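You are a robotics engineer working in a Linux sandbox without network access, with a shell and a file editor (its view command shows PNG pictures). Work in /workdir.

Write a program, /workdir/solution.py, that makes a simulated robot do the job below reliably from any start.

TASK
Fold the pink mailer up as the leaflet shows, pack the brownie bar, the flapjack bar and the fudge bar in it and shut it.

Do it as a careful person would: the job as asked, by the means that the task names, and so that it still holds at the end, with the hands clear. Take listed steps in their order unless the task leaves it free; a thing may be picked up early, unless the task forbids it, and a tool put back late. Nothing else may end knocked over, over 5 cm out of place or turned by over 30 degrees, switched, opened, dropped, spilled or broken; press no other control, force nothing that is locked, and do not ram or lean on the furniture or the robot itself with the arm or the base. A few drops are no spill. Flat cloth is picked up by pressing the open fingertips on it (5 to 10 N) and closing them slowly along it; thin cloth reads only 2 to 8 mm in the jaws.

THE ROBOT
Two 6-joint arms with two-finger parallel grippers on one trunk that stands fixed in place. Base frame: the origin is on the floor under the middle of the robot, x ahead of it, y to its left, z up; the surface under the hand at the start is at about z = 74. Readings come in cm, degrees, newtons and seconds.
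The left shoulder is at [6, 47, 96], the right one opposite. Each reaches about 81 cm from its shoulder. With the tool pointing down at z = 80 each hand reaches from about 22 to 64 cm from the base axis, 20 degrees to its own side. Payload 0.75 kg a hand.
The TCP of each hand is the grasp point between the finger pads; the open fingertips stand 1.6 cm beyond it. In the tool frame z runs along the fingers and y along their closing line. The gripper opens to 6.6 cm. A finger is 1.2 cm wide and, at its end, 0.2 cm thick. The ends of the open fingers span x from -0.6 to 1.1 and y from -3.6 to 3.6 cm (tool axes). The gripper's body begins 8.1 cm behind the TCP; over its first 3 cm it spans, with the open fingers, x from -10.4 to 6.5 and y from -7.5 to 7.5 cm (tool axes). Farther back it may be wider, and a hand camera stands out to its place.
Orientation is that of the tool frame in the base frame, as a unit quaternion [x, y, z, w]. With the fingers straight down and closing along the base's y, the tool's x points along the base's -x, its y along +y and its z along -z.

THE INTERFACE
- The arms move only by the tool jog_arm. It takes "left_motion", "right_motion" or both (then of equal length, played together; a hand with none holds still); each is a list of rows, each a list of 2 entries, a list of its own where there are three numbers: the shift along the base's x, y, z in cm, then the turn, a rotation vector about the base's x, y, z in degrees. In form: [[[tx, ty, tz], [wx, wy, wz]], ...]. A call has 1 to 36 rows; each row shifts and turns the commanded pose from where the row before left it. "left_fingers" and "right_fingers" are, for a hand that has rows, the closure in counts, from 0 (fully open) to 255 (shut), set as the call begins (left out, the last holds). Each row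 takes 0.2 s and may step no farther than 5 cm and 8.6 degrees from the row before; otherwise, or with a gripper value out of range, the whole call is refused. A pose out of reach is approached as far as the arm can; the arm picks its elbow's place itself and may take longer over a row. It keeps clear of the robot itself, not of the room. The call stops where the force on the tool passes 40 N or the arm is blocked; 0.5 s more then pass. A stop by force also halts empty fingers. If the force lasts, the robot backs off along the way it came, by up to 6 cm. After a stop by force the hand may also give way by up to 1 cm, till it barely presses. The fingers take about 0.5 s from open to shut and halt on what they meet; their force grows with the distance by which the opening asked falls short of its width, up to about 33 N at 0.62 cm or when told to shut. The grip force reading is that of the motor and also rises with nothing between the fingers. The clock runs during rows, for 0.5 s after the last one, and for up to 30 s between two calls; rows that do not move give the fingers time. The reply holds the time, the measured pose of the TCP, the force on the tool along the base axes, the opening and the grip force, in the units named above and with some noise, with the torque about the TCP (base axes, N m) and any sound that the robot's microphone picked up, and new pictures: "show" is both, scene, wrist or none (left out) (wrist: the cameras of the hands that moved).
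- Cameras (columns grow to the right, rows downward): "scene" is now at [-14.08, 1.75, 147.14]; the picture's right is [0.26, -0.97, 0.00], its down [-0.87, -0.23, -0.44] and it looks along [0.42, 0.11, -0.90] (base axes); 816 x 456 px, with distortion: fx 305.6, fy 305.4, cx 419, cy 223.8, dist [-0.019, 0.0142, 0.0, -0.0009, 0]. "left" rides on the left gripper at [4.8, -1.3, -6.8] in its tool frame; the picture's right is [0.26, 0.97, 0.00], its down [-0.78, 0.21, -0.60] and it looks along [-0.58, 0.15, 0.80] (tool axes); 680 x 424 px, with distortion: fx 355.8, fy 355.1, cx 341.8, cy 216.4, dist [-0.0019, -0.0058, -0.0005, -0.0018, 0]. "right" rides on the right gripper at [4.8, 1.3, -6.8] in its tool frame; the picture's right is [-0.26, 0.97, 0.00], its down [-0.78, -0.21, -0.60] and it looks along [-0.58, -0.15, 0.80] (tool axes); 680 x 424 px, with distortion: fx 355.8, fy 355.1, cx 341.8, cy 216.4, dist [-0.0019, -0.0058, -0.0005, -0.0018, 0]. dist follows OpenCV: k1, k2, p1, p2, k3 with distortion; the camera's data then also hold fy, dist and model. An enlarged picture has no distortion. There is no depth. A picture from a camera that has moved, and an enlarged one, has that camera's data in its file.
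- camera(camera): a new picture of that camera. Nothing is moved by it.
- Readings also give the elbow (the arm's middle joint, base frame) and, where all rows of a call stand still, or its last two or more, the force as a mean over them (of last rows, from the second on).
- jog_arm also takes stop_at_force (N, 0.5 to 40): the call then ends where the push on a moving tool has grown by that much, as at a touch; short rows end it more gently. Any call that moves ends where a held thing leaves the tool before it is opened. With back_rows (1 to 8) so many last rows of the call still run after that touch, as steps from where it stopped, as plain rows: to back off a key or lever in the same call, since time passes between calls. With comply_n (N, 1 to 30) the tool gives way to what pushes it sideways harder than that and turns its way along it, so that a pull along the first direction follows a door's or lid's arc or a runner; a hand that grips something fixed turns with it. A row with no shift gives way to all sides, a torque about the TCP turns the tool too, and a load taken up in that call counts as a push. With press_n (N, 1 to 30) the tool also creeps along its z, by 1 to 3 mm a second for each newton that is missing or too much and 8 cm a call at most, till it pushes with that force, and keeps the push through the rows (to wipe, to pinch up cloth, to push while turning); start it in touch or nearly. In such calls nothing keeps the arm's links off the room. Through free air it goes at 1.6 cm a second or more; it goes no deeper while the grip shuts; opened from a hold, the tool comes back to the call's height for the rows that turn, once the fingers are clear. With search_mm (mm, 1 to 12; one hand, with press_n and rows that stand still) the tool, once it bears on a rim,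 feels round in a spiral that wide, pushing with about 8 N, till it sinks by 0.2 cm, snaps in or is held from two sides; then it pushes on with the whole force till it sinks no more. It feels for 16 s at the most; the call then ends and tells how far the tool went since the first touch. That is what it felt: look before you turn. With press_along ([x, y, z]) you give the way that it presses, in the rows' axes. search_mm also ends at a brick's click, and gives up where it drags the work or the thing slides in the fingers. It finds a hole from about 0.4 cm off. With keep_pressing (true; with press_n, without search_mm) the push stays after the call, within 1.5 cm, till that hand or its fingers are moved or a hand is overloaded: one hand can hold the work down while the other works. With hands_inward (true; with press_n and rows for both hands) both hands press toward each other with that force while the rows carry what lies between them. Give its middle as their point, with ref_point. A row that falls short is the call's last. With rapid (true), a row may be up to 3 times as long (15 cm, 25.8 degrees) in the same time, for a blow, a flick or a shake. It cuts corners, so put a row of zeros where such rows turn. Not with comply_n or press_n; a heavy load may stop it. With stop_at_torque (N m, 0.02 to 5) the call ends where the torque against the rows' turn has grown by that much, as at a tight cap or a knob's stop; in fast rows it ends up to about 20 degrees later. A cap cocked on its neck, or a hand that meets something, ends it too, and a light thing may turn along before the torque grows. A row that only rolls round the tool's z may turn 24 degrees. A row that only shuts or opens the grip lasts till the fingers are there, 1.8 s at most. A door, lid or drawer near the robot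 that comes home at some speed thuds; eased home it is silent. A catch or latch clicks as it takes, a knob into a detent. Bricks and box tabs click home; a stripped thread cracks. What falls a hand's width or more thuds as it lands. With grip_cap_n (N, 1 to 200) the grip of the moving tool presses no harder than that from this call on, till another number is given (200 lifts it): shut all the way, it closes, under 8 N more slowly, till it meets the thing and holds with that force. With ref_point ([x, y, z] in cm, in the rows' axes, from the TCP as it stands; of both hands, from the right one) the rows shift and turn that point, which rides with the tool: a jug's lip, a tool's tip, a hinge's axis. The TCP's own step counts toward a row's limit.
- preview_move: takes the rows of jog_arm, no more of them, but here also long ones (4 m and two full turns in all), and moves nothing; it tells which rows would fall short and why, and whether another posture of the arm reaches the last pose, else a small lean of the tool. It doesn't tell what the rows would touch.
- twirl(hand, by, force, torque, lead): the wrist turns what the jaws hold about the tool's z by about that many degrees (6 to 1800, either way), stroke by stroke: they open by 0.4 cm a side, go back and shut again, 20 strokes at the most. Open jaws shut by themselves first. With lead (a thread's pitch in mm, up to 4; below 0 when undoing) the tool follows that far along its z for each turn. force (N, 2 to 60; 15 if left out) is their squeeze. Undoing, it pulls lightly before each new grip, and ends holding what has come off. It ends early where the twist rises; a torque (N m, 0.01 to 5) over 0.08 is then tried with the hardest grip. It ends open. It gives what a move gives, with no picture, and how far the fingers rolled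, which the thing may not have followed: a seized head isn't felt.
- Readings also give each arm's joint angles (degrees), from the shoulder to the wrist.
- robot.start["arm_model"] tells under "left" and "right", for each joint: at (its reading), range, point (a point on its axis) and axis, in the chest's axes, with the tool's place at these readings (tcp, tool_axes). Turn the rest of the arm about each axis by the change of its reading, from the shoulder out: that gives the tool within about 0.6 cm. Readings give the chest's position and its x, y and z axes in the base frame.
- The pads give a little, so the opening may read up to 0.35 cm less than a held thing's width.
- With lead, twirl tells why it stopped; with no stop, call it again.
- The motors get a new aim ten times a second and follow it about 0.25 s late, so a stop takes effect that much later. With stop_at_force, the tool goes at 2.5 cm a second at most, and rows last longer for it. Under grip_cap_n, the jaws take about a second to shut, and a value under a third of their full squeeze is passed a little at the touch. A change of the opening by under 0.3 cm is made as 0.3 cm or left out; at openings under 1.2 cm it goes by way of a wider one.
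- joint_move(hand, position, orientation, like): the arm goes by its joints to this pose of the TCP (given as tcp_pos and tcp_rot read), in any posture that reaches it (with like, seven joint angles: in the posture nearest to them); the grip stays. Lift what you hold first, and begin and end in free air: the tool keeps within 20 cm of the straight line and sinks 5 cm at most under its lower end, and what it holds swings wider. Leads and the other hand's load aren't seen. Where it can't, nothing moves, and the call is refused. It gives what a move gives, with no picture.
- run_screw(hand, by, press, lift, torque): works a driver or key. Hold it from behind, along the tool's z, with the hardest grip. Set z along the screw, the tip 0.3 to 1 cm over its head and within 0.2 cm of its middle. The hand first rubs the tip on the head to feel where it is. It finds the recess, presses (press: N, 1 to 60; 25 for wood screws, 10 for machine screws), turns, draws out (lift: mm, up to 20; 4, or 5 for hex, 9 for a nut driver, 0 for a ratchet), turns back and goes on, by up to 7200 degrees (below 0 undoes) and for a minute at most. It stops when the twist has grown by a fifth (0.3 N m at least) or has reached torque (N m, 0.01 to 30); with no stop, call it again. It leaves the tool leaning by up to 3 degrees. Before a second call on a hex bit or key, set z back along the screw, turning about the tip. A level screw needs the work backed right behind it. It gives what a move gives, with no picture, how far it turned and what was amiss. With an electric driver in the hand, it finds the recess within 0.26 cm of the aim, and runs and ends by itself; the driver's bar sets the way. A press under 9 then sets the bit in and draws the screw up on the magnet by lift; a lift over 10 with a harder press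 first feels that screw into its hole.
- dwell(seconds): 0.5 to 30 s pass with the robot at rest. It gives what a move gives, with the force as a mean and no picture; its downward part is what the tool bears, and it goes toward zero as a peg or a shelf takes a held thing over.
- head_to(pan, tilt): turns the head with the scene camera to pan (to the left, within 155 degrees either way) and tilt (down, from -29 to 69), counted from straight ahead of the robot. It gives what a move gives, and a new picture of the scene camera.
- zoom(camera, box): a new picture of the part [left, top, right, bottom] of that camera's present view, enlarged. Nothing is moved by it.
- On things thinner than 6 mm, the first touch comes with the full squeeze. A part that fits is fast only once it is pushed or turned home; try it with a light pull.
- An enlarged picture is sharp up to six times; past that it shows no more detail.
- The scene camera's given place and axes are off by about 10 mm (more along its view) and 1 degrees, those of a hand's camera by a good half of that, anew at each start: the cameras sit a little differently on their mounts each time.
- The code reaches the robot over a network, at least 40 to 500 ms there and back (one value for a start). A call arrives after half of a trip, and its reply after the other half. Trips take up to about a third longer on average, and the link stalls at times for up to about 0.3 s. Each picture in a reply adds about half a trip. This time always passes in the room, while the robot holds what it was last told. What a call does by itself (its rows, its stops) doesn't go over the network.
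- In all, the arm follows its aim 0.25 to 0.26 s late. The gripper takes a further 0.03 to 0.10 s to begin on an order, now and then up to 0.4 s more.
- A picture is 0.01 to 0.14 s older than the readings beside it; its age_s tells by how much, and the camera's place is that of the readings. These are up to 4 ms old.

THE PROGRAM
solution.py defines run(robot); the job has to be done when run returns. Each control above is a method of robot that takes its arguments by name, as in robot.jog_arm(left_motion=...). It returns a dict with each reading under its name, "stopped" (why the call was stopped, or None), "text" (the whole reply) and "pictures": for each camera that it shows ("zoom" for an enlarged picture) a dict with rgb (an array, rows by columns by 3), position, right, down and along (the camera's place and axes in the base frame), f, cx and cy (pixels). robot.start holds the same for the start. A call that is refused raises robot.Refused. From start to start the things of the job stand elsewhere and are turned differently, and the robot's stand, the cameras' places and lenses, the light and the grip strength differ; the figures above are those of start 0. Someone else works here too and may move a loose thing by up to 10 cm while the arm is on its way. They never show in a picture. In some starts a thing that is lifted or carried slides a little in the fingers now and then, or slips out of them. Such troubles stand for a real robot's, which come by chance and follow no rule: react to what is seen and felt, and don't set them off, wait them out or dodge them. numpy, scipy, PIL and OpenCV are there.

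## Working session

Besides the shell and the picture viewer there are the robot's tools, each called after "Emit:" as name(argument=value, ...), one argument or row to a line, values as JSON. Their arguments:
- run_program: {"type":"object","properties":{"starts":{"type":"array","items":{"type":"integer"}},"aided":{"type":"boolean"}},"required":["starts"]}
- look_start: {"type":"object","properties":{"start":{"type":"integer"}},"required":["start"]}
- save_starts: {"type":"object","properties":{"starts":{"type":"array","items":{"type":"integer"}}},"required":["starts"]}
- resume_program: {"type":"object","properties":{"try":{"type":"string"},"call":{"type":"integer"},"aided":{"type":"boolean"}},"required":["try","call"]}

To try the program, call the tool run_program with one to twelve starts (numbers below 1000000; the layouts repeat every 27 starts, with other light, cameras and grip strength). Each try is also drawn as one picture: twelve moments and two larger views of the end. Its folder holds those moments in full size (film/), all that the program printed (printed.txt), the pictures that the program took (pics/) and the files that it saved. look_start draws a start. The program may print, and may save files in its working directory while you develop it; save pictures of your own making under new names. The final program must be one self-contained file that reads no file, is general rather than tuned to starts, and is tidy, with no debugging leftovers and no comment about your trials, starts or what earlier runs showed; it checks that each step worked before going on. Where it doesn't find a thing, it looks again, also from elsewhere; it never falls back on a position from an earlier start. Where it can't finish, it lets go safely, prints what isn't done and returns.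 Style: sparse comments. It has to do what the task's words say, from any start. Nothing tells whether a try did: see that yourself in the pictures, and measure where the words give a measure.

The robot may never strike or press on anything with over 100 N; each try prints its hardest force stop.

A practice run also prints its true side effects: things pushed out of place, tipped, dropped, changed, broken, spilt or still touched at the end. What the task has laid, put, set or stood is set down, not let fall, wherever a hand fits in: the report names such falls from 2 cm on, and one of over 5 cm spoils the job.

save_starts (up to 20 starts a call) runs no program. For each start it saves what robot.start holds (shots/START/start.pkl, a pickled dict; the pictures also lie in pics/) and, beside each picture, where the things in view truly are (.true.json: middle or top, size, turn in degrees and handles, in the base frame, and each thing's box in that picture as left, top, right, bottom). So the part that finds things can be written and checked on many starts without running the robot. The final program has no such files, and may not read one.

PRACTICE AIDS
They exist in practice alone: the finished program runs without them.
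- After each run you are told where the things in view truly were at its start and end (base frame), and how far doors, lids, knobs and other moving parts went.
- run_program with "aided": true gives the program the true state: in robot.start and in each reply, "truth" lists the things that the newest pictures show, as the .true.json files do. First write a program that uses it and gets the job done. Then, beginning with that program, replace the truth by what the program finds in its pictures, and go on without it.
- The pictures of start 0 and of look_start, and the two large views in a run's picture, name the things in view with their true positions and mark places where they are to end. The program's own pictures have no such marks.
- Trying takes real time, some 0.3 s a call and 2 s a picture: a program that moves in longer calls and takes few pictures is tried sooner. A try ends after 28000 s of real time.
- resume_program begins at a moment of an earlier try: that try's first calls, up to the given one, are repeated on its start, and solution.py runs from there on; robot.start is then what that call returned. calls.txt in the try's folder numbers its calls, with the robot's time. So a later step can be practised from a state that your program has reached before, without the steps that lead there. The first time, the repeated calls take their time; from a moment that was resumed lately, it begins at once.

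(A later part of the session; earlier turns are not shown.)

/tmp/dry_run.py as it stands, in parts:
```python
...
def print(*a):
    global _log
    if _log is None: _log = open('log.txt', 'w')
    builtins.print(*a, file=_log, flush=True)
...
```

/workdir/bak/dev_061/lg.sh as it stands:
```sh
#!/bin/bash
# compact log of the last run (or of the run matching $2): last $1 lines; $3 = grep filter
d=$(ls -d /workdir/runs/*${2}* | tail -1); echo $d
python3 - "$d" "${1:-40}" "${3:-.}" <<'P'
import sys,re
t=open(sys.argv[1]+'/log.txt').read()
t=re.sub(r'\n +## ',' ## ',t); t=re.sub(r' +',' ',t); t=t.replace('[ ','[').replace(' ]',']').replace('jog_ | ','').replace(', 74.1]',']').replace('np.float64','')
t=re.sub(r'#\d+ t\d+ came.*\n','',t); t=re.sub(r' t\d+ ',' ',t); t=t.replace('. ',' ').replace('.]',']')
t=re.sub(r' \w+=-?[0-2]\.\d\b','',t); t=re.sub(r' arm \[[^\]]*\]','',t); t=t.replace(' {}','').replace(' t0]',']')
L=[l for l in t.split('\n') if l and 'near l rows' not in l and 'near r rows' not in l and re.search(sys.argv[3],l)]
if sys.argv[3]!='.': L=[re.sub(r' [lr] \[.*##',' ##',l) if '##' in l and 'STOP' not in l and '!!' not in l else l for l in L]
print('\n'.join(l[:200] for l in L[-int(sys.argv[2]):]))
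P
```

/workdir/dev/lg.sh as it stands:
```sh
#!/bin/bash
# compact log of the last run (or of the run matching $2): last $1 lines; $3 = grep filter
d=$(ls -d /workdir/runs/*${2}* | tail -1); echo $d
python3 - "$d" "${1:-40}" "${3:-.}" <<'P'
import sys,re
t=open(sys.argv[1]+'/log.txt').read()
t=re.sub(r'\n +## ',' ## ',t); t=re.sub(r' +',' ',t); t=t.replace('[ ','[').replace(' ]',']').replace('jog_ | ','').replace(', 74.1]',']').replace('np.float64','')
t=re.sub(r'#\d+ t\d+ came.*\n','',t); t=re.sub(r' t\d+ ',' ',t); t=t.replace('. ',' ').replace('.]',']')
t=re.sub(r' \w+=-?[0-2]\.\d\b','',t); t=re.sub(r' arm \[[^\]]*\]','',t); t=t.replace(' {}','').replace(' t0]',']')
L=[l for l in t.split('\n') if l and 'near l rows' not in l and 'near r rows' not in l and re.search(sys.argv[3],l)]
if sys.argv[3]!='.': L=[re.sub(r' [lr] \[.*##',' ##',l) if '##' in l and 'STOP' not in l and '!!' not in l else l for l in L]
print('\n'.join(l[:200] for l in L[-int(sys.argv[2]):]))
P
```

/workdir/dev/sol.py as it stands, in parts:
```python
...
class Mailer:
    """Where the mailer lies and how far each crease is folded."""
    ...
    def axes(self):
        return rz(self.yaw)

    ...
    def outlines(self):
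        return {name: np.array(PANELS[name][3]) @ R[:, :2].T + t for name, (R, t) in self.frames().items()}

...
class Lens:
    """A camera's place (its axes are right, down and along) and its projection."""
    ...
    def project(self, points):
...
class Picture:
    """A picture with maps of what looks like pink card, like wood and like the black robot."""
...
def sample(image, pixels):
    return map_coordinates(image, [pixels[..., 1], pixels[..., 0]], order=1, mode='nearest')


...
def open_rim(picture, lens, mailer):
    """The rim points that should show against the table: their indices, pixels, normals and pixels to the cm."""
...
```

Emit:
run_program(
  starts=[4,14,3],
  aided=true,
)

```text
start 4: the program ran to its end; ended at 400 s after 177 calls; force stops 1, the hardest at 40 N; side effects: none; picture: runs/062_start4/film.png
truly, at the start (base frame, cm): pink mailer middle [25.2, 0.2, 74.1], turned -95.0 degrees; brownie bar middle [33.1, 34.6, 74.9], turned 55.0 degrees; pink mailer inside top [25.6, 0.2, 74.2], turned -95.0 degrees; flapjack bar middle [35.8, -26.6, 74.8], turned 179.0 degrees; fudge bar middle [47.6, -18.9, 75.0], turned 137.0 degrees; pink mailer right back ear middle [33.2, -12.6, 74.1], turned to 0.0 degrees (shut 90.0, open 0.0); pink mailer right lid wing middle [42.7, -12.6, 74.1], turned to -0.0 degrees (shut 90.0, open 0.0); pink mailer right inner wall middle [23.4, -19.3, 74.1], turned to 0.0 degrees (shut 90.0, open 0.0); pink mailer right wall top middle [23.7, -15.9, 74.1], turned to 0.0 degrees (shut 90.0, open 0.0); pink mailer right outer wall middle [24.0, -12.5, 74.1], turned to 0.0 degrees (shut 90.0, open 0.0); pink mailer back wall middle [34.4, -0.6, 74.1], turned to -0.0 degrees (shut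 90.0, open 0.0); pink mailer lid middle [43.6, -1.5, 74.1], turned to -0.0 degrees (shut 90.0, open 0.0); pink mailer left outer wall middle [26.4, 13.0, 74.1], turned to -0.0 degrees (shut 90.0, open 0.0); pink mailer left wall top middle [26.7, 16.4, 74.1], turned to 0.0 degrees (shut 90.0, open 0.0); pink mailer tuck flap middle [52.4, -2.3, 74.1], turned to 0.0 degrees (shut 90.0, open 0.0); pink mailer left back ear middle [35.4, 11.4, 74.1], turned to 0.0 degrees (shut 90.0, open 0.0)
truly, at the end (base frame, cm): pink mailer middle [41.5, 0.6, 78.1], turned -94.0 degrees; brownie bar middle [41.2, 43.6, 74.9], turned 141.0 degrees; pink mailer inside top [41.9, 0.5, 77.9], turned -94.0 degrees; flapjack bar middle [41.8, -43.0, 74.8], turned 39.0 degrees; fudge bar middle [30.8, -47.1, 74.8], turned 41.0 degrees; pink mailer left inner wall middle [42.9, 20.1, 78.2], turned to 0.0 degrees (shut 90.0, open 0.0); pink mailer left front ear middle [35.8, 13.0, 84.5], turned to 1.1 degrees (shut 90.0, open 0.0); pink mailer left wall top middle [42.7, 16.8, 78.2], turned to 1.0 degrees (shut 90.0, open 0.0); pink mailer right front ear middle [34.1, -11.0, 84.4], turned to 0.0 degrees (shut 90.0, open 0.0)
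truly, parts that move: pink mailer right back ear turns from 90 (shut) to 0 (open) degrees: 0 at the start, -11.5 to 0 on the way, -1.3 at the end; pink mailer right lid wing turns from 90 (shut) to 0 (open) degrees: -0 at the start, -0 to -0 on the way, 0 at the end; pink mailer right inner wall turns from 90 (shut) to 0 (open) degrees: 0 at the start, 0 to 0.1 on the way, 0 at the end; pink mailer right wall top turns from 90 (shut) to 0 (open) degrees: 0 at the start, -0.1 to 0 on the way, -0 at the end; pink mailer right outer wall turns from 90 (shut) to 0 (open) degrees: 0 at the start, 0 to 0.3 on the way, 0.1 at the end; pink mailer back wall turns from 90 (shut) to 0 (open) degrees: -0 at the start, -0 to 146.1 on the way, 79.4 at the end; pink mailer lid turns from 90 (shut) to 0 (open) degrees: -0 at the start, -1.5 to 2.7 on the way, -0 at the end; pink mailer left outer wall turns from 90 (shut) to 0 (open) degrees: -0 at the start, -0 to 1.6 on the way, 0.2 at the end
FAILED the mailer does not look as it should

start 14: the program ran to its end; ended at 922 s after 419 calls; force stops 1, the hardest at 40 N; side effects: none; picture: runs/062_start14/film.png
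truly, at the start (base frame, cm): pink mailer middle [28.9, 7.9, 74.1], turned -65.0 degrees; brownie bar middle [42.4, 36.8, 74.9], turned 113.0 degrees; pink mailer inside top [29.2, 8.1, 74.2], turned -65.0 degrees; flapjack bar middle [62.9, -17.4, 74.8], turned 74.0 degrees; fudge bar middle [45.5, -16.8, 74.8], turned 137.0 degrees; pink mailer right wall top middle [35.7, -6.8, 74.1], turned to 0.0 degrees (shut 90.0, open 0.0); pink mailer right outer wall middle [34.3, -3.6, 74.1], turned to 0.0 degrees (shut 90.0, open 0.0); pink mailer right inner wall middle [37.2, -9.8, 74.1], turned to 0.0 degrees (shut 90.0, open 0.0); pink mailer right front ear middle [25.7, -6.9, 74.1], turned to -0.0 degrees (shut 90.0, open 0.0); pink mailer right back ear middle [42.3, 0.9, 74.1], turned to 0.0 degrees (shut 90.0, open 0.0); pink mailer front wall middle [20.5, 4.0, 74.1], turned to 0.0 degrees (shut 90.0, open 0.0); pink mailer back wall middle [37.3, 11.9, 74.1], turned to -0.0 degrees (shut 90.0, open 0.0); pink mailer left back ear middle [32.0, 22.7, 74.1], turned to 0.0 degrees (shut 90.0, open 0.0); pink mailer left outer wall middle [23.4, 19.5, 74.1], turned to 0.0 degrees (shut 90.0, open 0.0); pink mailer right lid wing middle [50.5, 5.7, 74.1], turned to 0.0 degrees (shut 90.0, open 0.0); pink mailer left wall top middle [22.0, 22.7, 74.1], turned to 0.0 degrees (shut 90.0, open 0.0)
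truly, at the end (base frame, cm): pink mailer middle [39.7, 1.0, 74.1], turned -92.0 degrees; brownie bar middle [42.6, 43.1, 74.9], turned 140.0 degrees; pink mailer inside top [40.1, 1.0, 74.2], turned -92.0 degrees; flapjack bar middle [41.7, -43.3, 74.8], turned 39.0 degrees; fudge bar middle [30.5, -47.5, 74.8], turned 39.0 degrees; pink mailer left lid wing middle [46.2, 11.9, 86.7], turned to 5.2 degrees (shut 90.0, open 0.0); pink mailer left wall top middle [40.1, 10.4, 80.5], turned to 88.3 degrees (shut 90.0, open 0.0); pink mailer right lid wing middle [45.6, -10.4, 86.6], turned to 0.0 degrees (shut 90.0, open 0.0); pink mailer tuck flap middle [46.1, 0.8, 95.4], turned to 0.1 degrees (shut 90.0, open 0.0); pink mailer left outer wall middle [40.1, 10.6, 77.3], turned to 89.6 degrees (shut 90.0, open 0.0); pink mailer left front ear middle [36.7, 10.5, 77.2], turned to 89.5 degrees (shut 90.0, open 0.0); pink mailer left inner wall middle [40.1, 10.1, 77.4], turned to 91.5 degrees (shut 90.0, open 0.0); pink mailer left back ear middle [43.5, 10.2, 77.2], turned to 89.5 degrees (shut 90.0, open 0.0); pink mailer lid middle [46.0, 0.8, 86.5], turned to 0.2 degrees (shut 90.0, open 0.0); pink mailer right wall top middle [39.4, -8.4, 80.5], turned to 88.7 degrees (shut 90.0, open 0.0)
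truly, parts that move: pink mailer right wall top turns from 90 (shut) to 0 (open) degrees: 0 at the start, -1.5 to 103.4 on the way, 88.7 at the end; pink mailer right outer wall turns from 90 (shut) to 0 (open) degrees: 0 at the start, -0.1 to 90.5 on the way, 89.6 at the end; pink mailer right inner wall turns from 90 (shut) to 0 (open) degrees: 0 at the start, 0 to 107.2 on the way, 91.7 at the end; pink mailer right front ear turns from 90 (shut) to 0 (open) degrees: -0 at the start, -60.9 to 172 on the way, 89.5 at the end; pink mailer right back ear turns from 90 (shut) to 0 (open) degrees: 0 at the start, -19.3 to 172 on the way, 89.5 at the end; pink mailer front wall turns from 90 (shut) to 0 (open) degrees: 0 at the start, 0 to 158.2 on the way, 89 at the end; pink mailer back wall turns from 90 (shut) to 0 (open) degrees: -0 at the start, -0 to 146.5 on the way, 89.1 at the end; pink mailer left back ear turns from 90 (shut) to 0 (open) degrees: 0 at the start, -26.1 to 172 on the way, 89.5 at the end
FAILED the mailer does not look as it should

start 3: the program ran to its end; ended at 688 s after 267 calls; force stops 1, the hardest at 40 N; side effects: none; picture: runs/062_start3/film.png
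truly, at the start (base frame, cm): pink mailer middle [36.8, 16.3, 74.1], turned -56.0 degrees; brownie bar middle [31.9, 46.1, 74.9], turned 117.0 degrees; pink mailer inside top [37.1, 16.5, 74.2], turned -56.0 degrees; flapjack bar middle [50.1, -15.9, 74.8], turned 162.0 degrees; fudge bar middle [43.4, -27.1, 74.8], turned -95.0 degrees; pink mailer back wall middle [44.5, 21.5, 74.1], turned to -0.0 degrees (shut 90.0, open 0.0); pink mailer left back ear middle [37.6, 31.4, 74.1], turned to 0.0 degrees (shut 90.0, open 0.0); pink mailer lid middle [52.1, 26.7, 74.1], turned to -0.0 degrees (shut 90.0, open 0.0); pink mailer left lid wing middle [46.0, 36.0, 74.1], turned to 0.0 degrees (shut 90.0, open 0.0); pink mailer left outer wall middle [29.6, 26.9, 74.1], turned to 0.0 degrees (shut 90.0, open 0.0); pink mailer left wall top middle [27.7, 29.8, 74.1], turned to 0.0 degrees (shut 90.0, open 0.0); pink mailer right back ear middle [51.1, 11.4, 74.1], turned to 0.0 degrees (shut 90.0, open 0.0); pink mailer tuck flap middle [59.4, 31.6, 74.1], turned to -0.0 degrees (shut 90.0, open 0.0); pink mailer right lid wing middle [58.5, 17.5, 74.1], turned to 0.0 degrees (shut 90.0, open 0.0); pink mailer left inner wall middle [25.8, 32.6, 74.1], turned to 0.0 degrees (shut 90.0, open 0.0); pink mailer right outer wall middle [43.9, 5.7, 74.1], turned to 0.0 degrees (shut 90.0, open 0.0)
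truly, at the end (base frame, cm): pink mailer middle [41.1, 0.6, 74.1], turned -92.0 degrees; brownie bar middle [31.9, 46.1, 74.9], turned 117.0 degrees; pink mailer inside top [41.5, 0.6, 74.2], turned -92.0 degrees; flapjack bar middle [30.6, -47.8, 74.8], turned 41.0 degrees; fudge bar middle [41.8, -43.6, 74.8], turned -139.0 degrees; pink mailer right lid wing middle [47.9, -10.8, 86.6], turned to 0.0 degrees (shut 90.0, open 0.0); pink mailer tuck flap middle [49.0, 0.3, 95.3], turned to 0.1 degrees (shut 90.0, open 0.0); pink mailer left lid wing middle [48.0, 11.5, 86.6], turned to 13.5 degrees (shut 90.0, open 0.0); pink mailer right inner wall middle [40.5, -19.0, 74.1], turned to 0.3 degrees (shut 90.0, open 0.0); pink mailer left inner wall middle [41.5, 14.4, 82.4], turned to 11.7 degrees (shut 90.0, open 0.0); pink mailer right wall top middle [40.6, -15.7, 74.1], turned to 0.3 degrees (shut 90.0, open 0.0); pink mailer left wall top middle [41.5, 14.5, 79.1], turned to 33.5 degrees (shut 90.0, open 0.0); pink mailer right outer wall middle [40.7, -12.2, 74.1], turned to 0.0 degrees (shut 90.0, open 0.0); pink mailer lid middle [48.3, 0.4, 86.4], turned to 0.8 degrees (shut 90.0, open 0.0); pink mailer right back ear middle [44.5, -8.9, 77.4], turned to 90.5 degrees (shut 90.0, open 0.0); pink mailer right front ear middle [37.5, -8.5, 77.1], turned to 93.3 degrees (shut 90.0, open 0.0)
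truly, parts that move: pink mailer back wall turns from 90 (shut) to 0 (open) degrees: -0 at the start, -0 to 146.6 on the way, 84.6 at the end; pink mailer left back ear turns from 90 (shut) to 0 (open) degrees: 0 at the start, -25.6 to 172 on the way, 90.5 at the end; pink mailer lid turns from 90 (shut) to 0 (open) degrees: -0 at the start, -2.5 to 3.2 on the way, 0.8 at the end; pink mailer left lid wing turns from 90 (shut) to 0 (open) degrees: 0 at the start, 0 to 42.2 on the way, 13.5 at the end; pink mailer left outer wall turns from 90 (shut) to 0 (open) degrees: 0 at the start, -1.1 to 90.4 on the way, 90.4 at the end; pink mailer left wall top turns from 90 (shut) to 0 (open) degrees: 0 at the start, -0.4 to 68.7 on the way, 33.5 at the end; pink mailer right back ear turns from 90 (shut) to 0 (open) degrees: 0 at the start, -19.8 to 172 on the way, 90.5 at the end; pink mailer tuck flap turns from 90 (shut) to 0 (open) degrees: -0 at the start, -0 to 0.1 on the way, 0.1 at the end
FAILED the mailer does not look as it should
```

```bash
cd /workdir; for s in 4 14 3; do grep -E "=== done|Trouble" runs/062_start$s/log.txt | cut -c1-160; ls -l --time-style=full-iso runs/062_start$s/ | awk '{print $7}' | sort | sed -n '2p;$p'; done
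```

```text
=== done finding the blank sim 33 real 44 cpu 3
=== done laying the bars aside sim 120 real 124 cpu 8
Trouble: a hand fell short of its goal
Trouble FINAL the mailer does not look as it should
00:00:00.000000000
21:54:02.715865719
=== done finding the blank sim 32 real 41 cpu 3
=== done laying the bars aside sim 119 real 118 cpu 9
Trouble: a hand fell short of its goal
=== done raising the front and back walls sim 483 real 454 cpu 17
=== done turning the ears in sim 618 real 155 cpu 7
=== done the left side wall sim 760 real 174 cpu 5
Trouble: stopped in row 2 (right hand): the force on the tool passed its limit at 40 N (the readings are from after the stop); the commanded pose is now the mea
Trouble FINAL the mailer does not look as it should
00:00:00.000000000
22:04:01.547890977
=== done finding the blank sim 36 real 44 cpu 3
=== done laying the bars aside sim 102 real 84 cpu 6
Trouble: stopped in row 4 (right hand): the force on the tool passed its limit at 40 N (the readings are from after the stop); the commanded pose is now the mea
=== done raising the front and back walls sim 474 real 481 cpu 15
=== done turning the ears in sim 612 real 155 cpu 9
Trouble FINAL the mailer does not look as it should
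00:00:00.000000000
21:59:38.007879861
```

```bash
cd /workdir; dev/lg.sh 45 062_start4
```

```text
/workdir/runs/062_start4
#138 l [8.44 9.73 3.95] e[-0.54 -0.47 -0.09] F[5 -7 -6] w0.11/33
#139 r [2.73 -7.33 12.95] e[-0.07 -0.2 -0.39] F[-1 1 -7] w0.00/23
#141 l [16.53 5.57 2.91] e[-0.28 -0.51 0.64] F[5 -4 -2] w0.15/33
#142 dwel
#143 l [5.88 9.46 5.08] e[0.01 -0.27 0.33] F[-6 1 7] w0.11/33
#144 l [5.67 9.62 4.34] e[-0.2 -0.12 -0.41] F[1 -1 3] w3.00/0
#145 l [2.77 17.31 9.49] e[-0.4 -0.2 -0.77] F[9 -2 -6] w3.00/0
#147 zoom ## [[39.5, 0.6] -3]
 survey [40.02 0.79 -3.21] off [0.52 0.19 -0.21] (208, 2) B:85 lbe:-4 rbe:-1
=== checkpoint c at call 147
#150 l [-9.47 4.36 5.33] e[-0.07 0.36 -0.6] F[-0 1 3] w6.61/0 ## [[39.5, 0.6] -3] B=85 lbe=-5.8
 look [-0.06 -0.24 0.36] (42, 0) {'front': 0.1} [39.95 0.56 -2.85]
#151 l [-9.55 4.03 1.58] e[-0.15 0.03 -0.15] F[-0 1 4] w6.61/0 ## [[39.5, 0.6] -3] B=85 lbe=-5.8
 look [0.01 -0.12 0.12] (25, 0) [39.97 0.44 -2.73]
#152 l [-9.44 3.91 0.67] e[-0.04 -0.09 -0.06] F[-3 8 3] w6.61/0
#153 l [-9.36 3.88 -0.04] e[0.04 -0.12 0.04] F[-2 5 21] w6.57/0
#154 l [-9.24 3.87 -0.02] e[0.16 -0.13 0.05] F[-1 3 22] w6.19/6
#155 l [-8.89 3.87 1.57] e[-0.01 -0.13 0.21] F[-7 6 15] w6.04/5
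#156 l [-9.48 4.09 5.6] e[-0.08 0.09 -0.32] F[2 -3 2] w6.57/0 ## [[39.6, 0.6] -3] F=6.3 B=84 lbe=-5.8
 look [0.09 0.13 -0.14] (49, 0) {'front': 5.4} [40.06 0.57 -2.87]
#157 l [-9.47 3.98 1.75] e[-0.12 -0.02 0.04] F[1 -2 3] w6.57/0 ## [[39.6, 0.6] -3] F=6.3 B=84 lbe=-5.8
 look [-0 -0.14 0.09] (24, 0) [40.06 0.43 -2.78]
#158 l [-9.34 3.92 0.68] e[0 -0.08 -0.03] F[-4 9 3] w6.57/0
#159 l [-9.3 3.86 -0.03] e[0.05 -0.14 0.06] F[-2 5 22] w6.54/0
#160 l [-9.28 3.84 -0.04] e[0.07 -0.16 0.06] F[-2 4 22] w6.23/5
#161 l [-8.94 3.81 1.52] e[-0.09 -0.19 0.15] F[-8 8 15] w6.16/6
#162 l [-9.42 4.04 5.71] e[-0.07 0.04 -0.2] F[-2 3 2] w6.61/0 ## [[39.6, 0.5] -3] F=11 B=84 lbe=-5.8
 look [-0.02 0.09 0.06] (49, 0) {'front': 10.3} [40.04 0.52 -2.72]
#165 l [-9.95 3.02 3.56] e[0.06 0.02 -0.1] F[-3 7 4] w6.61/0 | r [2.58 -8.36 2.37] e[-0.02 -0.06 -0.13] F[-6 -5 6] w0.00/23 ## [[39.6, 0.5] -3] F=11 B=84
 look [-0.02 0.1 -0.05] (58, 0) {'front': 11.0, 'back': 85.0} [40.02 0.62 -2.76]
#166 r [2.81 -8.29 0.14] e[0.21 0.01 0.04] F[-4 -5 22] w0.00/23
#167 l [-9.98 2.84 2.6] e[-2.76 -0.16 -2.19] F[-0 -2 4] w6.61/0 !!left hand out of reach, approarow 3 (row 3: the arm would meet the robot's body; short by 0.7 cm and 0.0 degre
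Trouble: a hand fell short of its goal
#168 l [-9.95 2.87 2.59] e[0.03 0.03 -0.01] F[-2 1 -2] w6.61/0
#169 l [-10.62 3.15 16.74] e[0.32 0.18 0.29] F[-1 1 -5] w6.61/0
#170 r [2.82 -7.87 0.59] e[-0 0.41 0.45] F[1 2 4] w0.95/0 STOP stopped in row 2 (right hand): the force on the tool passed its limit at 40 N (the reading
#173 zoom ## [[41.5, 0.6, 78.1] -4 t41]
 survey [45.01 -0.39 4.86] off [3.51 -0.99 8.86] (27, 168) B:84 F:91 lbe:9 lfe:24 rbe:53 rfe:4
#174 head ## [[41.5, 0.6, 78.1] -4 t41]
#175 zoom ## [[41.5, 0.6, 78.1] -4 t41]
 survey [65.16 -1.69 -90.78] off [23.66 -2.29 -86.78] (21, 154) B:84 F:8 lbe:49 lfe:50 rbe:-39 rfe:-42
#176 head ## [[41.5, 0.6, 78.1] -4 t41]
#177 zoom ## [[41.5, 0.6, 78.1] -4 t41]
 survey [65.07 -1.74 -90.23] off [23.57 -2.34 -86.23] (20, 149) B:84 F:3 lbe:50 lfe:50 rbe:-19 rfe:-39
Trouble FINAL the mailer does not look as it should
```

```bash
cd /workdir; dev/lg.sh 1000 062_start14 | grep -B6 -A14 "Trouble: a hand" | cut -c1-190; echo; dev/lg.sh 32 062_start14
```

```text
#172 l [-9.53 3.9 5.66] e[-0.13 -0.1 -0.27] F[3 -3 2] w6.60/0 ## [[40.2, 0.4] -3] F=7.6 B=85 lbe=-5.4 lw=9.8
 look [0.08 -0.16 0.06] (63, 5) {'front': 7.9} [40.06 0.57 -2.79]
#175 l [-10.2 3.13 3.53] e[-0.19 0.13 -0.13] F[-4 9 4] w6.60/0 | r [2.58 -8.22 2.47] e[-0.02 0.08 -0.03] F[-5 -5 5] w0.00/15 ## [[40.2, 0.4] -3] F=7.6 B=85 rbe=-8.2
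 look [-0.02 0.01 -0.27] (44, 1) {'front': 8.1, 'back': 87.0} [40.05 0.58 -3.07]
#176 r [2.61 -8.27 0.07] e[0.01 0.03 -0.03] F[-4 -4 20] w0.00/15
#177 l [-9.97 2.79 2.62] e[-2.74 -0.21 -2.17] F[-1 -2 3] w6.60/0 !!left hand out of reach, approarow 3 (row 3: the arm would meet the robot's body; short by 0.7 cm and 0.0 degre
Trouble: a hand fell short of its goal
#178 l [-9.99 2.8 2.63] e[-0.03 0.01 0.01] F[-2 5 -1] w6.60/0
#179 l [-10.61 2.83 16.54] e[0.34 -0.12 0.08] F[0 -0 -5] w6.60/0
#180 r [2.61 -7.92 0.42] e[0.01 0.35 0.34] F[-4 -3 16] w0.76/0
#181 r [-1.44 -14.07 5.53] e[-0.46 -0.68 -1.95] F[8 5 -6] w1.00/0
#184 zoom ## [[39.6, -0.4] -4] lw=9.8
 survey [39.52 -0.17 -3.04] off [-0.08 0.23 0.96] (196, 18) B:84 F:6 lbe:-5 lfe:1 rbe:-8 rfe:0
#188 l [0.07 13.99 2.57] e[0.07 -0.01 0.07] F[-6 4 5] w0.00/16 | r [-0.04 -14.07 2.42] e[-0.04 -0.07 -0.08] F[-6 -5 4] w0.00/16
#189 l [0.03 13.84 0.11] e[0.03 -0.16 0.01] F[-3 4 16] w0.00/16 | r [0.07 -14.01 0.01] e[0.07 -0.01 -0.09] F[-1 -2 11] w0.00/16
#190 zoom ## [[39.7, -0.5] -4] lbe=-5.4 rbe=-8.2 lw=9.8
 place 159.0 15.0
#191 l [0.44 14.45 0.13] e[-0.27 -0.27 0.03] F[1 -3 4] w0.00/15 | r [1.62 -13.38 0.02] e[-0.57 -0.15 -0.08] F[-12 -9 16] w0.00/16
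#192 l [-2.83 17.4 8.55] e[0.17 -0.1 -0.11] F[9 -3 -5] w0.00/16 | r [-2.88 -17.45 8.61] e[0.12 0.05 -0.05] F[8 3 -3] w0.00/17
#195 zoom ## [[40.8, 0.1] -1] lbe=-5.4 rbe=-8.2 lw=9.8
 survey [40.73 0.35 -0.73] off [-0.07 0.25 0.27] (185, 13) 

/workdir/runs/062_start14
#388 r [-1.71 -8.52 2.55] e[0.09 0.85 1.35] F[-3 -1 32] w1.52/16
#389 r [-2.18 -9.89 1.29] e[-0.38 -0.52 -0.51] F[-1 -0 -7] w1.64/0
#390 r [-1.96 -8.8 2.82] e[-0.16 -0.18 -0.18] F[-0 -2 -6] w6.56/0
#391 r [-4.69 -8.7 11.46] e[-0.11 -0.08 -0.1] F[1 0 -6] w6.56/0
#393 zoom ## [[40.1, 0.8] -2] lfe=90 lbe=90 lo=90 lt=88 li=92 rt=73 lw=5.2
 survey [40.03 1.1 -1.27] off [-0.07 0.3 0.73] (200, 11) ro:89 rt:80 ri:102
#397 l [-1.08 5.16 2.52] e[0.12 0.16 0.02] F[-7 8 3] w0.00/16 | r [-3.41 -16.51 5.39] e[-0.11 -0.05 0.05] F[-4 -4 5] w4.56/0
#398 l [-1.15 5.11 0.02] e[0.05 0.11 -0.08] F[-6 8 22] w0.00/16
#399 r [-3.35 -8.29 6.27] e[-0.05 0.07 -0.09] F[-2 -1 -7] w4.56/0
#400 r [-2.47 -7.54 4.84] e[-0.17 -0.01 -0.12] F[-5 -8 3] w4.56/0
#401 r [-1.87 -7.9 3.8] e[-0.07 -0.12 -0.18] F[-5 -9 3] w3.76/0
#402 r [-1.85 -8.49 2.86] e[-0.05 -0.16 -0.06] F[-4 -9 4] w2.56/0
#403 r [-1.79 -9.01 2.18] e[0.01 -0.14 -0.02] F[-5 -9 3] w1.56/0
#404 l [-5.42 6.32 11.27] e[0.03 -0.16 -0.11] F[8 -11 -2] w0.00/17
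#406 r [-1.84 -9.2 1.69] e[-0.04 0.07 -0.11] F[3 5 1] w0.96/0
#407 r [-1.78 -9.31 1.67] e[0.02 0.06 -0.13] F[2 4 -0] w0.56/21
#408 r [-1.75 -9.3 1.66] e[0.05 0.07 0.46] F[-2 1 20] w0.56/21
#409 r [-1.77 -9.32 1.6] e[0.03 0.05 0.4] F[-3 -1 22] w0.56/21
#410 r [-1.76 -9.31 1.57] e[0.04 0.06 0.37] F[-2 -0 29] w0.56/21 heard:click, click HEARD heard: click, click
#411 r [-2.19 -9.98 0.1] e[-0.39 -0.61 -1.7] F[2 1 2] w1.64/0 STOP stopped in row 2 (right hand): the force on the tool passed its limit at 40 N (the reading
Trouble: stopped in row 2 (right hand): the force on the tool passed its limit at 40 N (the readings are from after the stop); the commanded pose is now the measured one
#412 r [-2.17 -9.89 0.34] e[0.03 0.09 0.24] F[1 2 -7] w2.64/0
#413 r [-3.97 -9.35 9.18] e[0.3 0.47 0.9] F[7 10 -4] w2.64/0
#415 zoom ## [[39.7, 1.0] -2] lfe=90 lbe=90 lo=90 lt=88 li=92 rt=89 lw=5.2
 survey [39.66 1.25 -1.34] off [-0.04 0.25 0.66] (151, 62) ro:89 rt:80 ri:102
#416 head ## [[39.7, 1.0] -2] lfe=90 lbe=90 lo=90 lt=88 li=92 rt=89 lw=5.2
#417 zoom ## [[39.7, 1.0] -2] lfe=90 lbe=90 lo=90 lt=88 li=92 rt=89 lw=5.2
 survey [46.06 -0.59 -89.99] off [6.36 -1.59 -87.99] (48, 180) ro:35 rt:37 ri:12
#418 head ## [[39.7, 1.0] -2] lfe=90 lbe=90 lo=90 lt=88 li=92 rt=89 lw=5.2
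#419 zoom ## [[39.7, 1.0] -2] lfe=90 lbe=90 lo=90 lt=88 li=92 rt=89 lw=5.2
 survey [42.72 -2.56 85.09] off [3.02 -3.56 87.09] (28, 141) ro:54 rt:0 ri:0
Trouble FINAL the mailer does not look as it should
```

```bash
cd /workdir; dev/lg.sh 1000 062_start3 | grep -B8 -A22 "Trouble: stopped" | cut -c1-190; echo; dev/lg.sh 24 062_start3
```

```text
 look [-0.01 -0.06 -0.07] (54, 1) {'front': 7.3, 'back': 87.0} [40.03 0.5 -1.84]
#168 r [2.65 -8.12 0.14] e[0.05 0.18 0.04] F[-7 -4 21] w0.00/18
#169 l [-7.97 2.87 4.07] e[-0.74 -0.13 -0.72] F[2 -11 -6] w6.59/0
#170 l [0.64 2.47 4.48] e[-0.55 -0.53 0.67] F[-12 14 16] w6.55/0
#171 dwel
#172 l [-3.92 3.45 11.28] e[0.46 0.45 -1.03] F[-0 2 -7] w6.59/0
#173 l [-8.13 3.19 15.96] e[0.27 0.19 -0.81] F[4 -12 -4] w6.59/0
#174 r [2.75 -8.09 0.14] e[3.76 5.23 -7.39] F[-0 0 2] w0.00/18 STOP stopped in row 4 (right hand): the force on the tool passed its limit at 40 N (the reading
Trouble: stopped in row 4 (right hand): the force on the tool passed its limit at 40 N (the readings are from after the stop); the commanded pose is now the measured one
#175 l [-7.76 3.23 16.02] e[0.38 0.09 0.08] F[-2 6 -2] w6.59/0
#176 l [-12.23 2.91 22.87] e[0.53 -0.2 0.17] F[1 0 -5] w6.59/0
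#177 r [2.9 -7.73 0.71] e[0.15 0.36 0.56] F[-1 0 -2] w1.00/0
#178 r [-0.22 -12.73 8.39] e[0.62 0.43 0.86] F[7 5 -6] w1.00/0
#181 zoom ## [[40.7, 0.5] -2] 
 survey [40.6 0.61 -2.33] off [-0.1 0.11 -0.33] (214, 29) B:78 F:94 lbe:-7 lfe:-35 rbe:-8 rfe:-35
=== done raising the front and back walls sim 474 real 481 cpu 15
=== checkpoint 3 at call 181
#185 l [11.5 16.6 3.06] e[0.28 0.68 -0.78] F[-13 3 4] w4.59/0 | r [0.01 -14.08 2.52] e[0.01 -0.08 0.02] F[-6 -5 5] w0.00/17
#186 r [0.19 -13.93 0.09] e[0.19 0.07 -0.01] F[-4 -7 17] w0.00/18
#187 l [5.02 9.72 3.39] e[0.32 0.37 -0.24] F[-8 4 5] w4.59/0
#188 l [4.78 7.64 4.56] e[0.05 0.09 -0.07] F[-9 6 6] w3.81/0
#189 l [6.14 7.82 4.52] e[-0.09 0.27 -0.05] F[-12 6 7] w0.44/5
#190 l [3.41 7.46 5.15] e[-0.25 -0.09 -0.12] F[-9 4 6] w6.59/0
#191 l [0.75 18.59 10.35] e[-0.06 -0.04 -0.21] F[10 -1 -7] w6.59/0
#192 r [-2.87 -17.55 8.49] e[0.13 0.08 -0.17] F[8 4 -4] w0.00/18
#195 zoom ## [[40.5, 0.7] -1] rfe=-34 rbe=-6.9 lw=12
 survey [40.29 0.77 -0.87] off [-0.21 0.07 0.13] (224, 25) B:86 F:94 lbe:90 lfe:-35 rbe:-6 rfe:-35
#198 l [-13.2 15.98 4.64] e[-0.16 0.06 -0.08] F[-5 4 5] w4.59/0 | r [0.04 -14.08 2.38] e[0.04 -0.08 -0.12] F[-7 -5 4] w0.00/18
#199 r [0.04 -13.93 0.08] e[0.04 0.07 -0.02] F[-5 -5 17] w0.00/18
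#200 l [-4.64 9.56 1.93] e[0.01 0.21 -0.09] F[-7 6 5] w4.59/0
#201 l [-4.51 7.32 2.71] e[0.16 -0.03 0.08] F[-4 5 0] w3.81/0

/workdir/runs/062_start3
 look [0.08 -0.02 0.23] (29, 0) [40.9 0.76 -1.64]
#244 l [-1.45 19.71 0.82] e[0.05 0.11 0.09] F[2 -1 3] w6.59/0
#245 l [-1.42 19.67 -0.04] e[0.08 0.07 0.03] F[2 -0 22] w6.55/0
#246 l [-1.44 19.55 -0.07] e[0.06 -0.05 0] F[-1 2 21] w6.18/6
#247 l [-1.38 19.11 1.62] e[0.12 0.1 0.12] F[-6 8 14] w6.03/7
#248 l [-1.58 19.62 5.81] e[-0.08 0.02 -0.11] F[-1 0 2] w6.59/0 ## [[41.1, 0.6] -2] F=92 B=86 lfe=93 rfe=93 lbe=90 li=8.8 lw=13
 look [0.02 0.02 0.13] (21, 0) {'left inner': 9.1} [40.92 0.79 -1.51]
#254 l [-3.46 22.66 4.9] e[-0.16 0.04 -0.18] F[-7 2 5] w6.59/0 | r [-1.21 -4.87 2.54] e[-0.01 0.13 0.04] F[-7 -9 3] w0.00/18 ## [[41.1, 0.6] -2] F=92 B=86 rfe=93 rbe=90 li=8.8
 look [0.01 0.07 -0.03] (38, 0) {'left inner': 9.8} [40.93 0.85 -1.54]
#255 r [-1.1 -4.78 0.15] e[0.1 0.22 0.05] F[-4 -5 20] w0.00/18
#256 l [-3.24 7.8 10.76] e[0.06 0.18 -0.15] F[-8 6 3] w6.59/0
#257 l [-3.06 5.01 9] e[0.24 0.06 0.37] F[-5 6 8] w6.55/0
#258 l [-3.35 16.14 14.93] e[-0.05 -0.07 0.07] F[8 -4 -5] w6.59/0
#259 l [-4.17 21.23 18.04] e[-0.04 -0.02 0.03] F[8 -3 -4] w6.59/0
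#260 r [-5.51 -6.41 11.06] e[-0.06 0.22 -0.31] F[7 11 -2] w0.00/18
#263 zoom ## [[41.1, 0.6] -2] rfe=93 rbe=90 lt=34 li=12 lw=14
 survey [40.94 0.64 -1.52] off [-0.16 0.04 0.48] (192, 41) lo:42 lt:40 li:15 B:86 F:90
#264 head ## [[41.1, 0.6] -2] rfe=93 rbe=90 lt=34 li=12 lw=14
#265 zoom ## [[41.1, 0.6] -2] rfe=93 rbe=90 lt=34 li=12 lw=14
 survey [47.47 0.53 77.54] off [6.37 -0.07 79.54] (30, 212) lo:33 lt:36 li:16 B:75 F:0
#266 head ## [[41.1, 0.6] -2] rfe=93 rbe=90 lt=34 li=12 lw=14
#267 zoom ## [[41.1, 0.6] -2] rfe=93 rbe=90 lt=34 li=12 lw=14
 survey [47.38 0.52 79.33] off [6.28 -0.08 81.33] (21, 223) lo:33 lt:36 li:17 B:78 F:0
Trouble FINAL the mailer does not look as it should
```

```bash
cd /workdir; ls runs/062_start3 | head -80 | tr '\n' ' '; sed -n '166,176p' runs/062_start3/calls.txt | cut -c1-700
```

```text
115_fit_left.png 116_fit_left.png 121_fit_left.png 122_fit_left.png 127_fit_left.png 133_fit_left.png 152_fit_left.png 153_fit_left.png 158_fit_left.png 159_fit_left.png 164_fit_left.png 167_fit_left.png 242_fit_left.png 243_fit_left.png 248_fit_left.png 254_fit_left.png calls.txt ck_2.pkl ck_3.pkl ck_4.pkl ck_b.pkl ck_c.pkl film film.png log.txt pics printed.txt solution.py sw_049.pkl sw_060.pkl sw_070.pkl sw_149.pkl sw_181.pkl sw_195.pkl sw_208.pkl sw_210.pkl sw_225.pkl sw_239.pkl sw_263.pkl sw_265.pkl sw_267.pkl 166 419.2 s joint_move
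167 421.2 s jog_arm
168 424.4 s jog_arm
169 427.4 s jog_arm
170 430.3 s jog_arm
171 456.1 s dwell
172 459.1 s jog_arm
173 460.8 s jog_arm
174 462.3 s jog_arm
175 463.7 s jog_arm
176 465.9 s jog_arm
```

```bash
cd /workdir; cat > dev/sw.py <<'E'
"""sw.py out.png run/sw_N.pkl ... : draws believed (green) and true (blue) mailer, rim points that disagree (red)"""
import sys,pickle
from sol import *
def load(f):
    rgb,l,t,m=pickle.load(open(f,'rb'))
    lens=Lens(l['position'],l['axes'],l['focal'],l['centre'],l['dist'])
    p=Picture(dict(rgb=rgb,position=lens.position,right=lens.axes[:,0],down=lens.axes[:,1],along=lens.axes[:,2],f=lens.focal[0],fy=lens.focal[1],cx=lens.centre[0],cy=lens.centre[1],dist=lens.dist))
    return p,Mailer(*t),Mailer(*m)
def overlay(p,m):
    im=p.rgb.copy()
    for o in m.outlines().values(): cv2.polylines(im,[np.round(p.lens.project(o)*8).astype(np.int32)],True,(0,255,0),1,cv2.LINE_AA,3)
    _,px,n,sc=open_rim(p,p.lens,m); st=n*np.maximum(0.25*sc,3)[:,None]
    for a,b,c in zip(px,px-st,px+st):
        pi,wi,po,wo=[sample(i,q[None])[0]>.5 for q in (b,c) for i in (p.pink,p.wood)]
        col=(0,0,255) if pi and wo else (255,0,0) if wi and wo else (255,255,0) if pi and po else (0,0,0)
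        cv2.circle(im,tuple(a.round().astype(int).tolist()),2,col,-1)
    return im
if __name__=='__main__':
    ims=[overlay(*load(f)[::2]) for f in sys.argv[1:]]
    h=max(i.shape[0] for i in ims); w=max(i.shape[1] for i in ims); ims=[cv2.copyMakeBorder(i,0,h-i.shape[0],0,w-i.shape[1],0) for i in ims]
    ims+=[ims[0]*0]*(len(ims)%2 if len(ims)>1 else 0)
    cv2.imwrite('/tmp/m.png',(np.vstack([np.hstack(ims[k:k+2]) for k in range(0,len(ims),2)]))[...,::-1])
E
dev/py dev/sw.py runs/062_start3/sw_263.pkl runs/062_start14/sw_415.pkl runs/062_start3/sw_265.pkl runs/062_start14/sw_393.pkl
```

```text
(no output)
```

View /tmp/m.png

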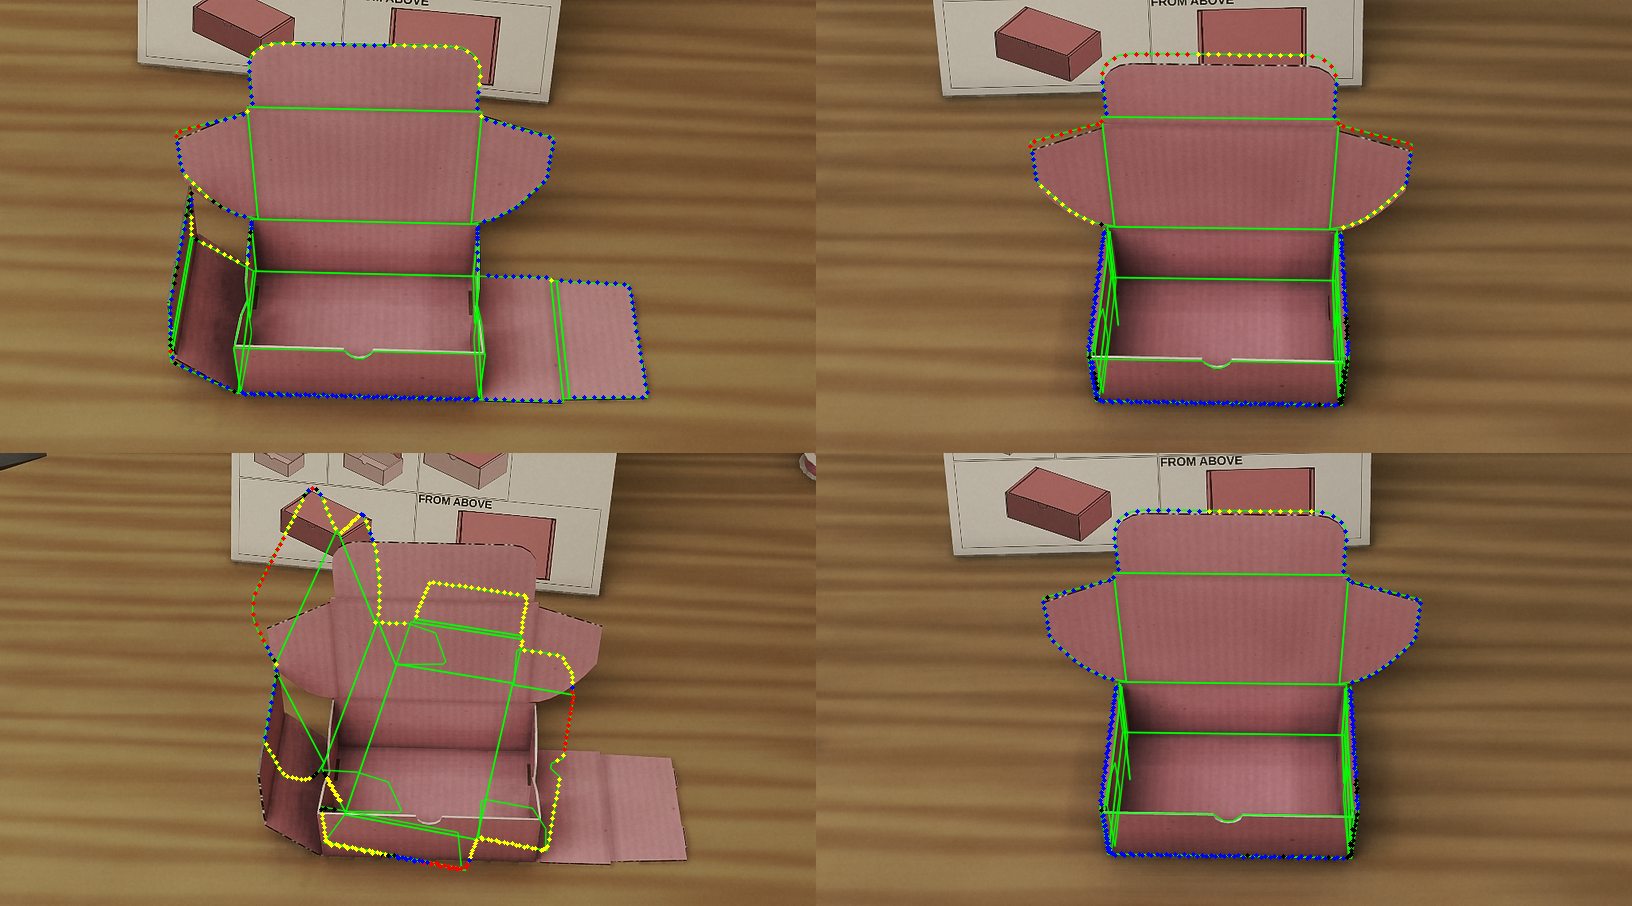

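```bash
cd /workdir; grep -h "STOP" runs/0[3-6]*/log.txt | grep -v "left the tool" | cut -c1-170 | head -20; python3 - <<'E'
import json,glob
f=sorted(glob.glob('/workdir/runs/062_start3/pics/*'))
print(len(f),f[:3])
E
ls runs/062_start3/film; grep -n -E "^#(16[4-9]|17[0-4]) " runs/062_start3/log.txt | cut -c1-330; grep -E "^#(19[3-9]|20[0-9]) " runs/062_start14/log.txt | cut -c1-200
```

```text
#73 t172 jog_ | l [18.5  10.65  1.71] e[-0.1  -0.18  0.26] F[-15.  15.   2.] w5.41/0 STOP stopped in row 3 (left hand): the force on the tool passed its limit at 40 N (th
#115 t277 jog_ | l [ 3.11 20.14 -0.06] e[-7.45  1.95 -0.16] F[-10.   8.  18.] w0.00/0 | r [  2.45 -20.43   0.07] e[-8.89  1.48 -0.03] F[9. 4. 0.] w0.00/25 STOP stopped in
#203 t499 jog_ | l [-11.63  13.63   1.1 ] e[-5.95  4.28 -0.9 ] F[ 2.  2. -0.] w6.60/1 STOP stopped in row 6 (left hand): the force on the tool passed its limit at 42 N (t
#215 t558 jog_ | r [-0.22 -3.68  3.43] e[0.98 1.32 3.33] F[-1. -1.  0.] w0.09/31 STOP stopped in row 6 (right hand): the force on the tool passed its limit at 40 N (the r
#286 t711 jog_ | l [-1.43  6.19  6.1 ] e[ 0.37 -3.18  4.9 ] F[-4.  5.  3.] w0.00/23 STOP stopped in row 3 (left hand): the force on the tool passed its limit at 43 N (the
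#330 t804 jog_ | r [-1.29 -8.52  4.84] e[0.51 0.85 3.64] F[-4. -3.  2.] w0.32/19 STOP stopped in row 3 (right hand): the force on the tool passed its limit at 43 N (the r
#411 t908 jog_ | r [-2.19 -9.98  0.1 ] e[-0.39 -0.61 -1.7 ] F[2. 1. 2.] w1.64/0 STOP stopped in row 2 (right hand): the force on the tool passed its limit at 40 N (the re
#174 t462 jog_ | r [ 2.75 -8.09  0.14] e[ 3.76  5.23 -7.39] F[-0.  0.  2.] w0.00/18 STOP stopped in row 4 (right hand): the force on the tool passed its limit at 40 N (th
#170 t389 jog_ | r [ 2.82 -7.87  0.59] e[-0.    0.41  0.45] F[1. 2. 4.] w0.95/0 STOP stopped in row 2 (right hand): the force on the tool passed its limit at 40 N (the re
136 ['/workdir/runs/062_start3/pics/000_left.json', '/workdir/runs/062_start3/pics/000_left.png', '/workdir/runs/062_start3/pics/000_right.json']
00_0s.png
01_34s.png
02_67s.png
03_86s.png
04_122s.png
05_173s.png
06_242s.png
07_359s.png
08_507s.png
09_570s.png
10_671s.png
11_688s.png
153:#164 t415 jog_ | l [-9.54  4.1   5.56] e[-0.19  0.1  -0.35] F[ 3. -5.  2.] w6.59/0
156:#167 t421 jog_ | l [-10.12   3.25   3.69] e[-0.11  0.25  0.03] F[-3. 10.  4.] w6.59/0 | r [ 2.55 -8.27  2.51] e[-0.05  0.03  0.01] F[-7. -6.  4.] w0.00/19
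159:#168 t424 jog_ | r [ 2.65 -8.12  0.14] e[0.05 0.18 0.04] F[-7. -4. 21.] w0.00/18
160:#169 t427 jog_ | l [-7.97  2.87  4.07] e[-0.74 -0.13 -0.72] F[  2. -11.  -6.] w6.59/0
161:#170 t430 jog_ | l [0.64 2.47 4.48] e[-0.55 -0.53  0.67] F[-12.  14.  16.] w6.55/0
162:#171 t456 dwel
163:#172 t459 jog_ | l [-3.92  3.45 11.28] e[ 0.46  0.45 -1.03] F[-0.  2. -7.] w6.59/0
164:#173 t461 jog_ | l [-8.13  3.19 15.96] e[ 0.27  0.19 -0.81] F[  4. -12.  -4.] w6.59/0
165:#174 t462 jog_ | r [ 2.75 -8.09  0.14] e[ 3.76  5.23 -7.39] F[-0.  0.  2.] w0.00/18 STOP stopped in row 4 (right hand): the force on the tool passed its limit at 40 N (the reading
#195 t429 zoom
#197 t433 jog_ | l [-9.33  3.95  5.84] e[ 0.07 -0.05 -0.09] F[ 0. -2.  4.] w6.56/0
#200 t438 jog_ | l [-9.96  3.25  3.62] e[ 0.05  0.25 -0.04] F[-4. 10.  4.] w6.56/0 | r [ 2.61 -8.33  2.53] e[ 0.01 -0.03  0.03] F[-7. -5.  4.] w0.00/16
#201 t441 jog_ | r [ 2.61 -8.31  0.07] e[ 0.01 -0.01 -0.03] F[-8. -7. 22.] w0.00/16
#202 t444 jog_ | l [-8.18  2.84  4.23] e[-0.96 -0.16 -0.56] F[  1. -12.  -7.] w6.60/1
#203 t446 jog_ | l [0.59 2.5  4.58] e[-0.6  -0.5   0.77] F[-12.  13.  13.] w6.52/0
#204 t472 dwel
#205 t475 jog_ | l [-3.88  3.45 11.36] e[ 0.5   0.45 -0.95] F[ 1.  1. -6.] w6.56/0
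#206 t476 jog_ | l [-7.99  3.25 16.04] e[ 0.41  0.25 -0.72] F[  3. -10.  -4.] w6.56/0
#207 t479 jog_ | r [ -0.86 -13.26   7.38] e[ 0.15  0.01 -0.15] F[ 8.  4. -5.] w0.00/17
```

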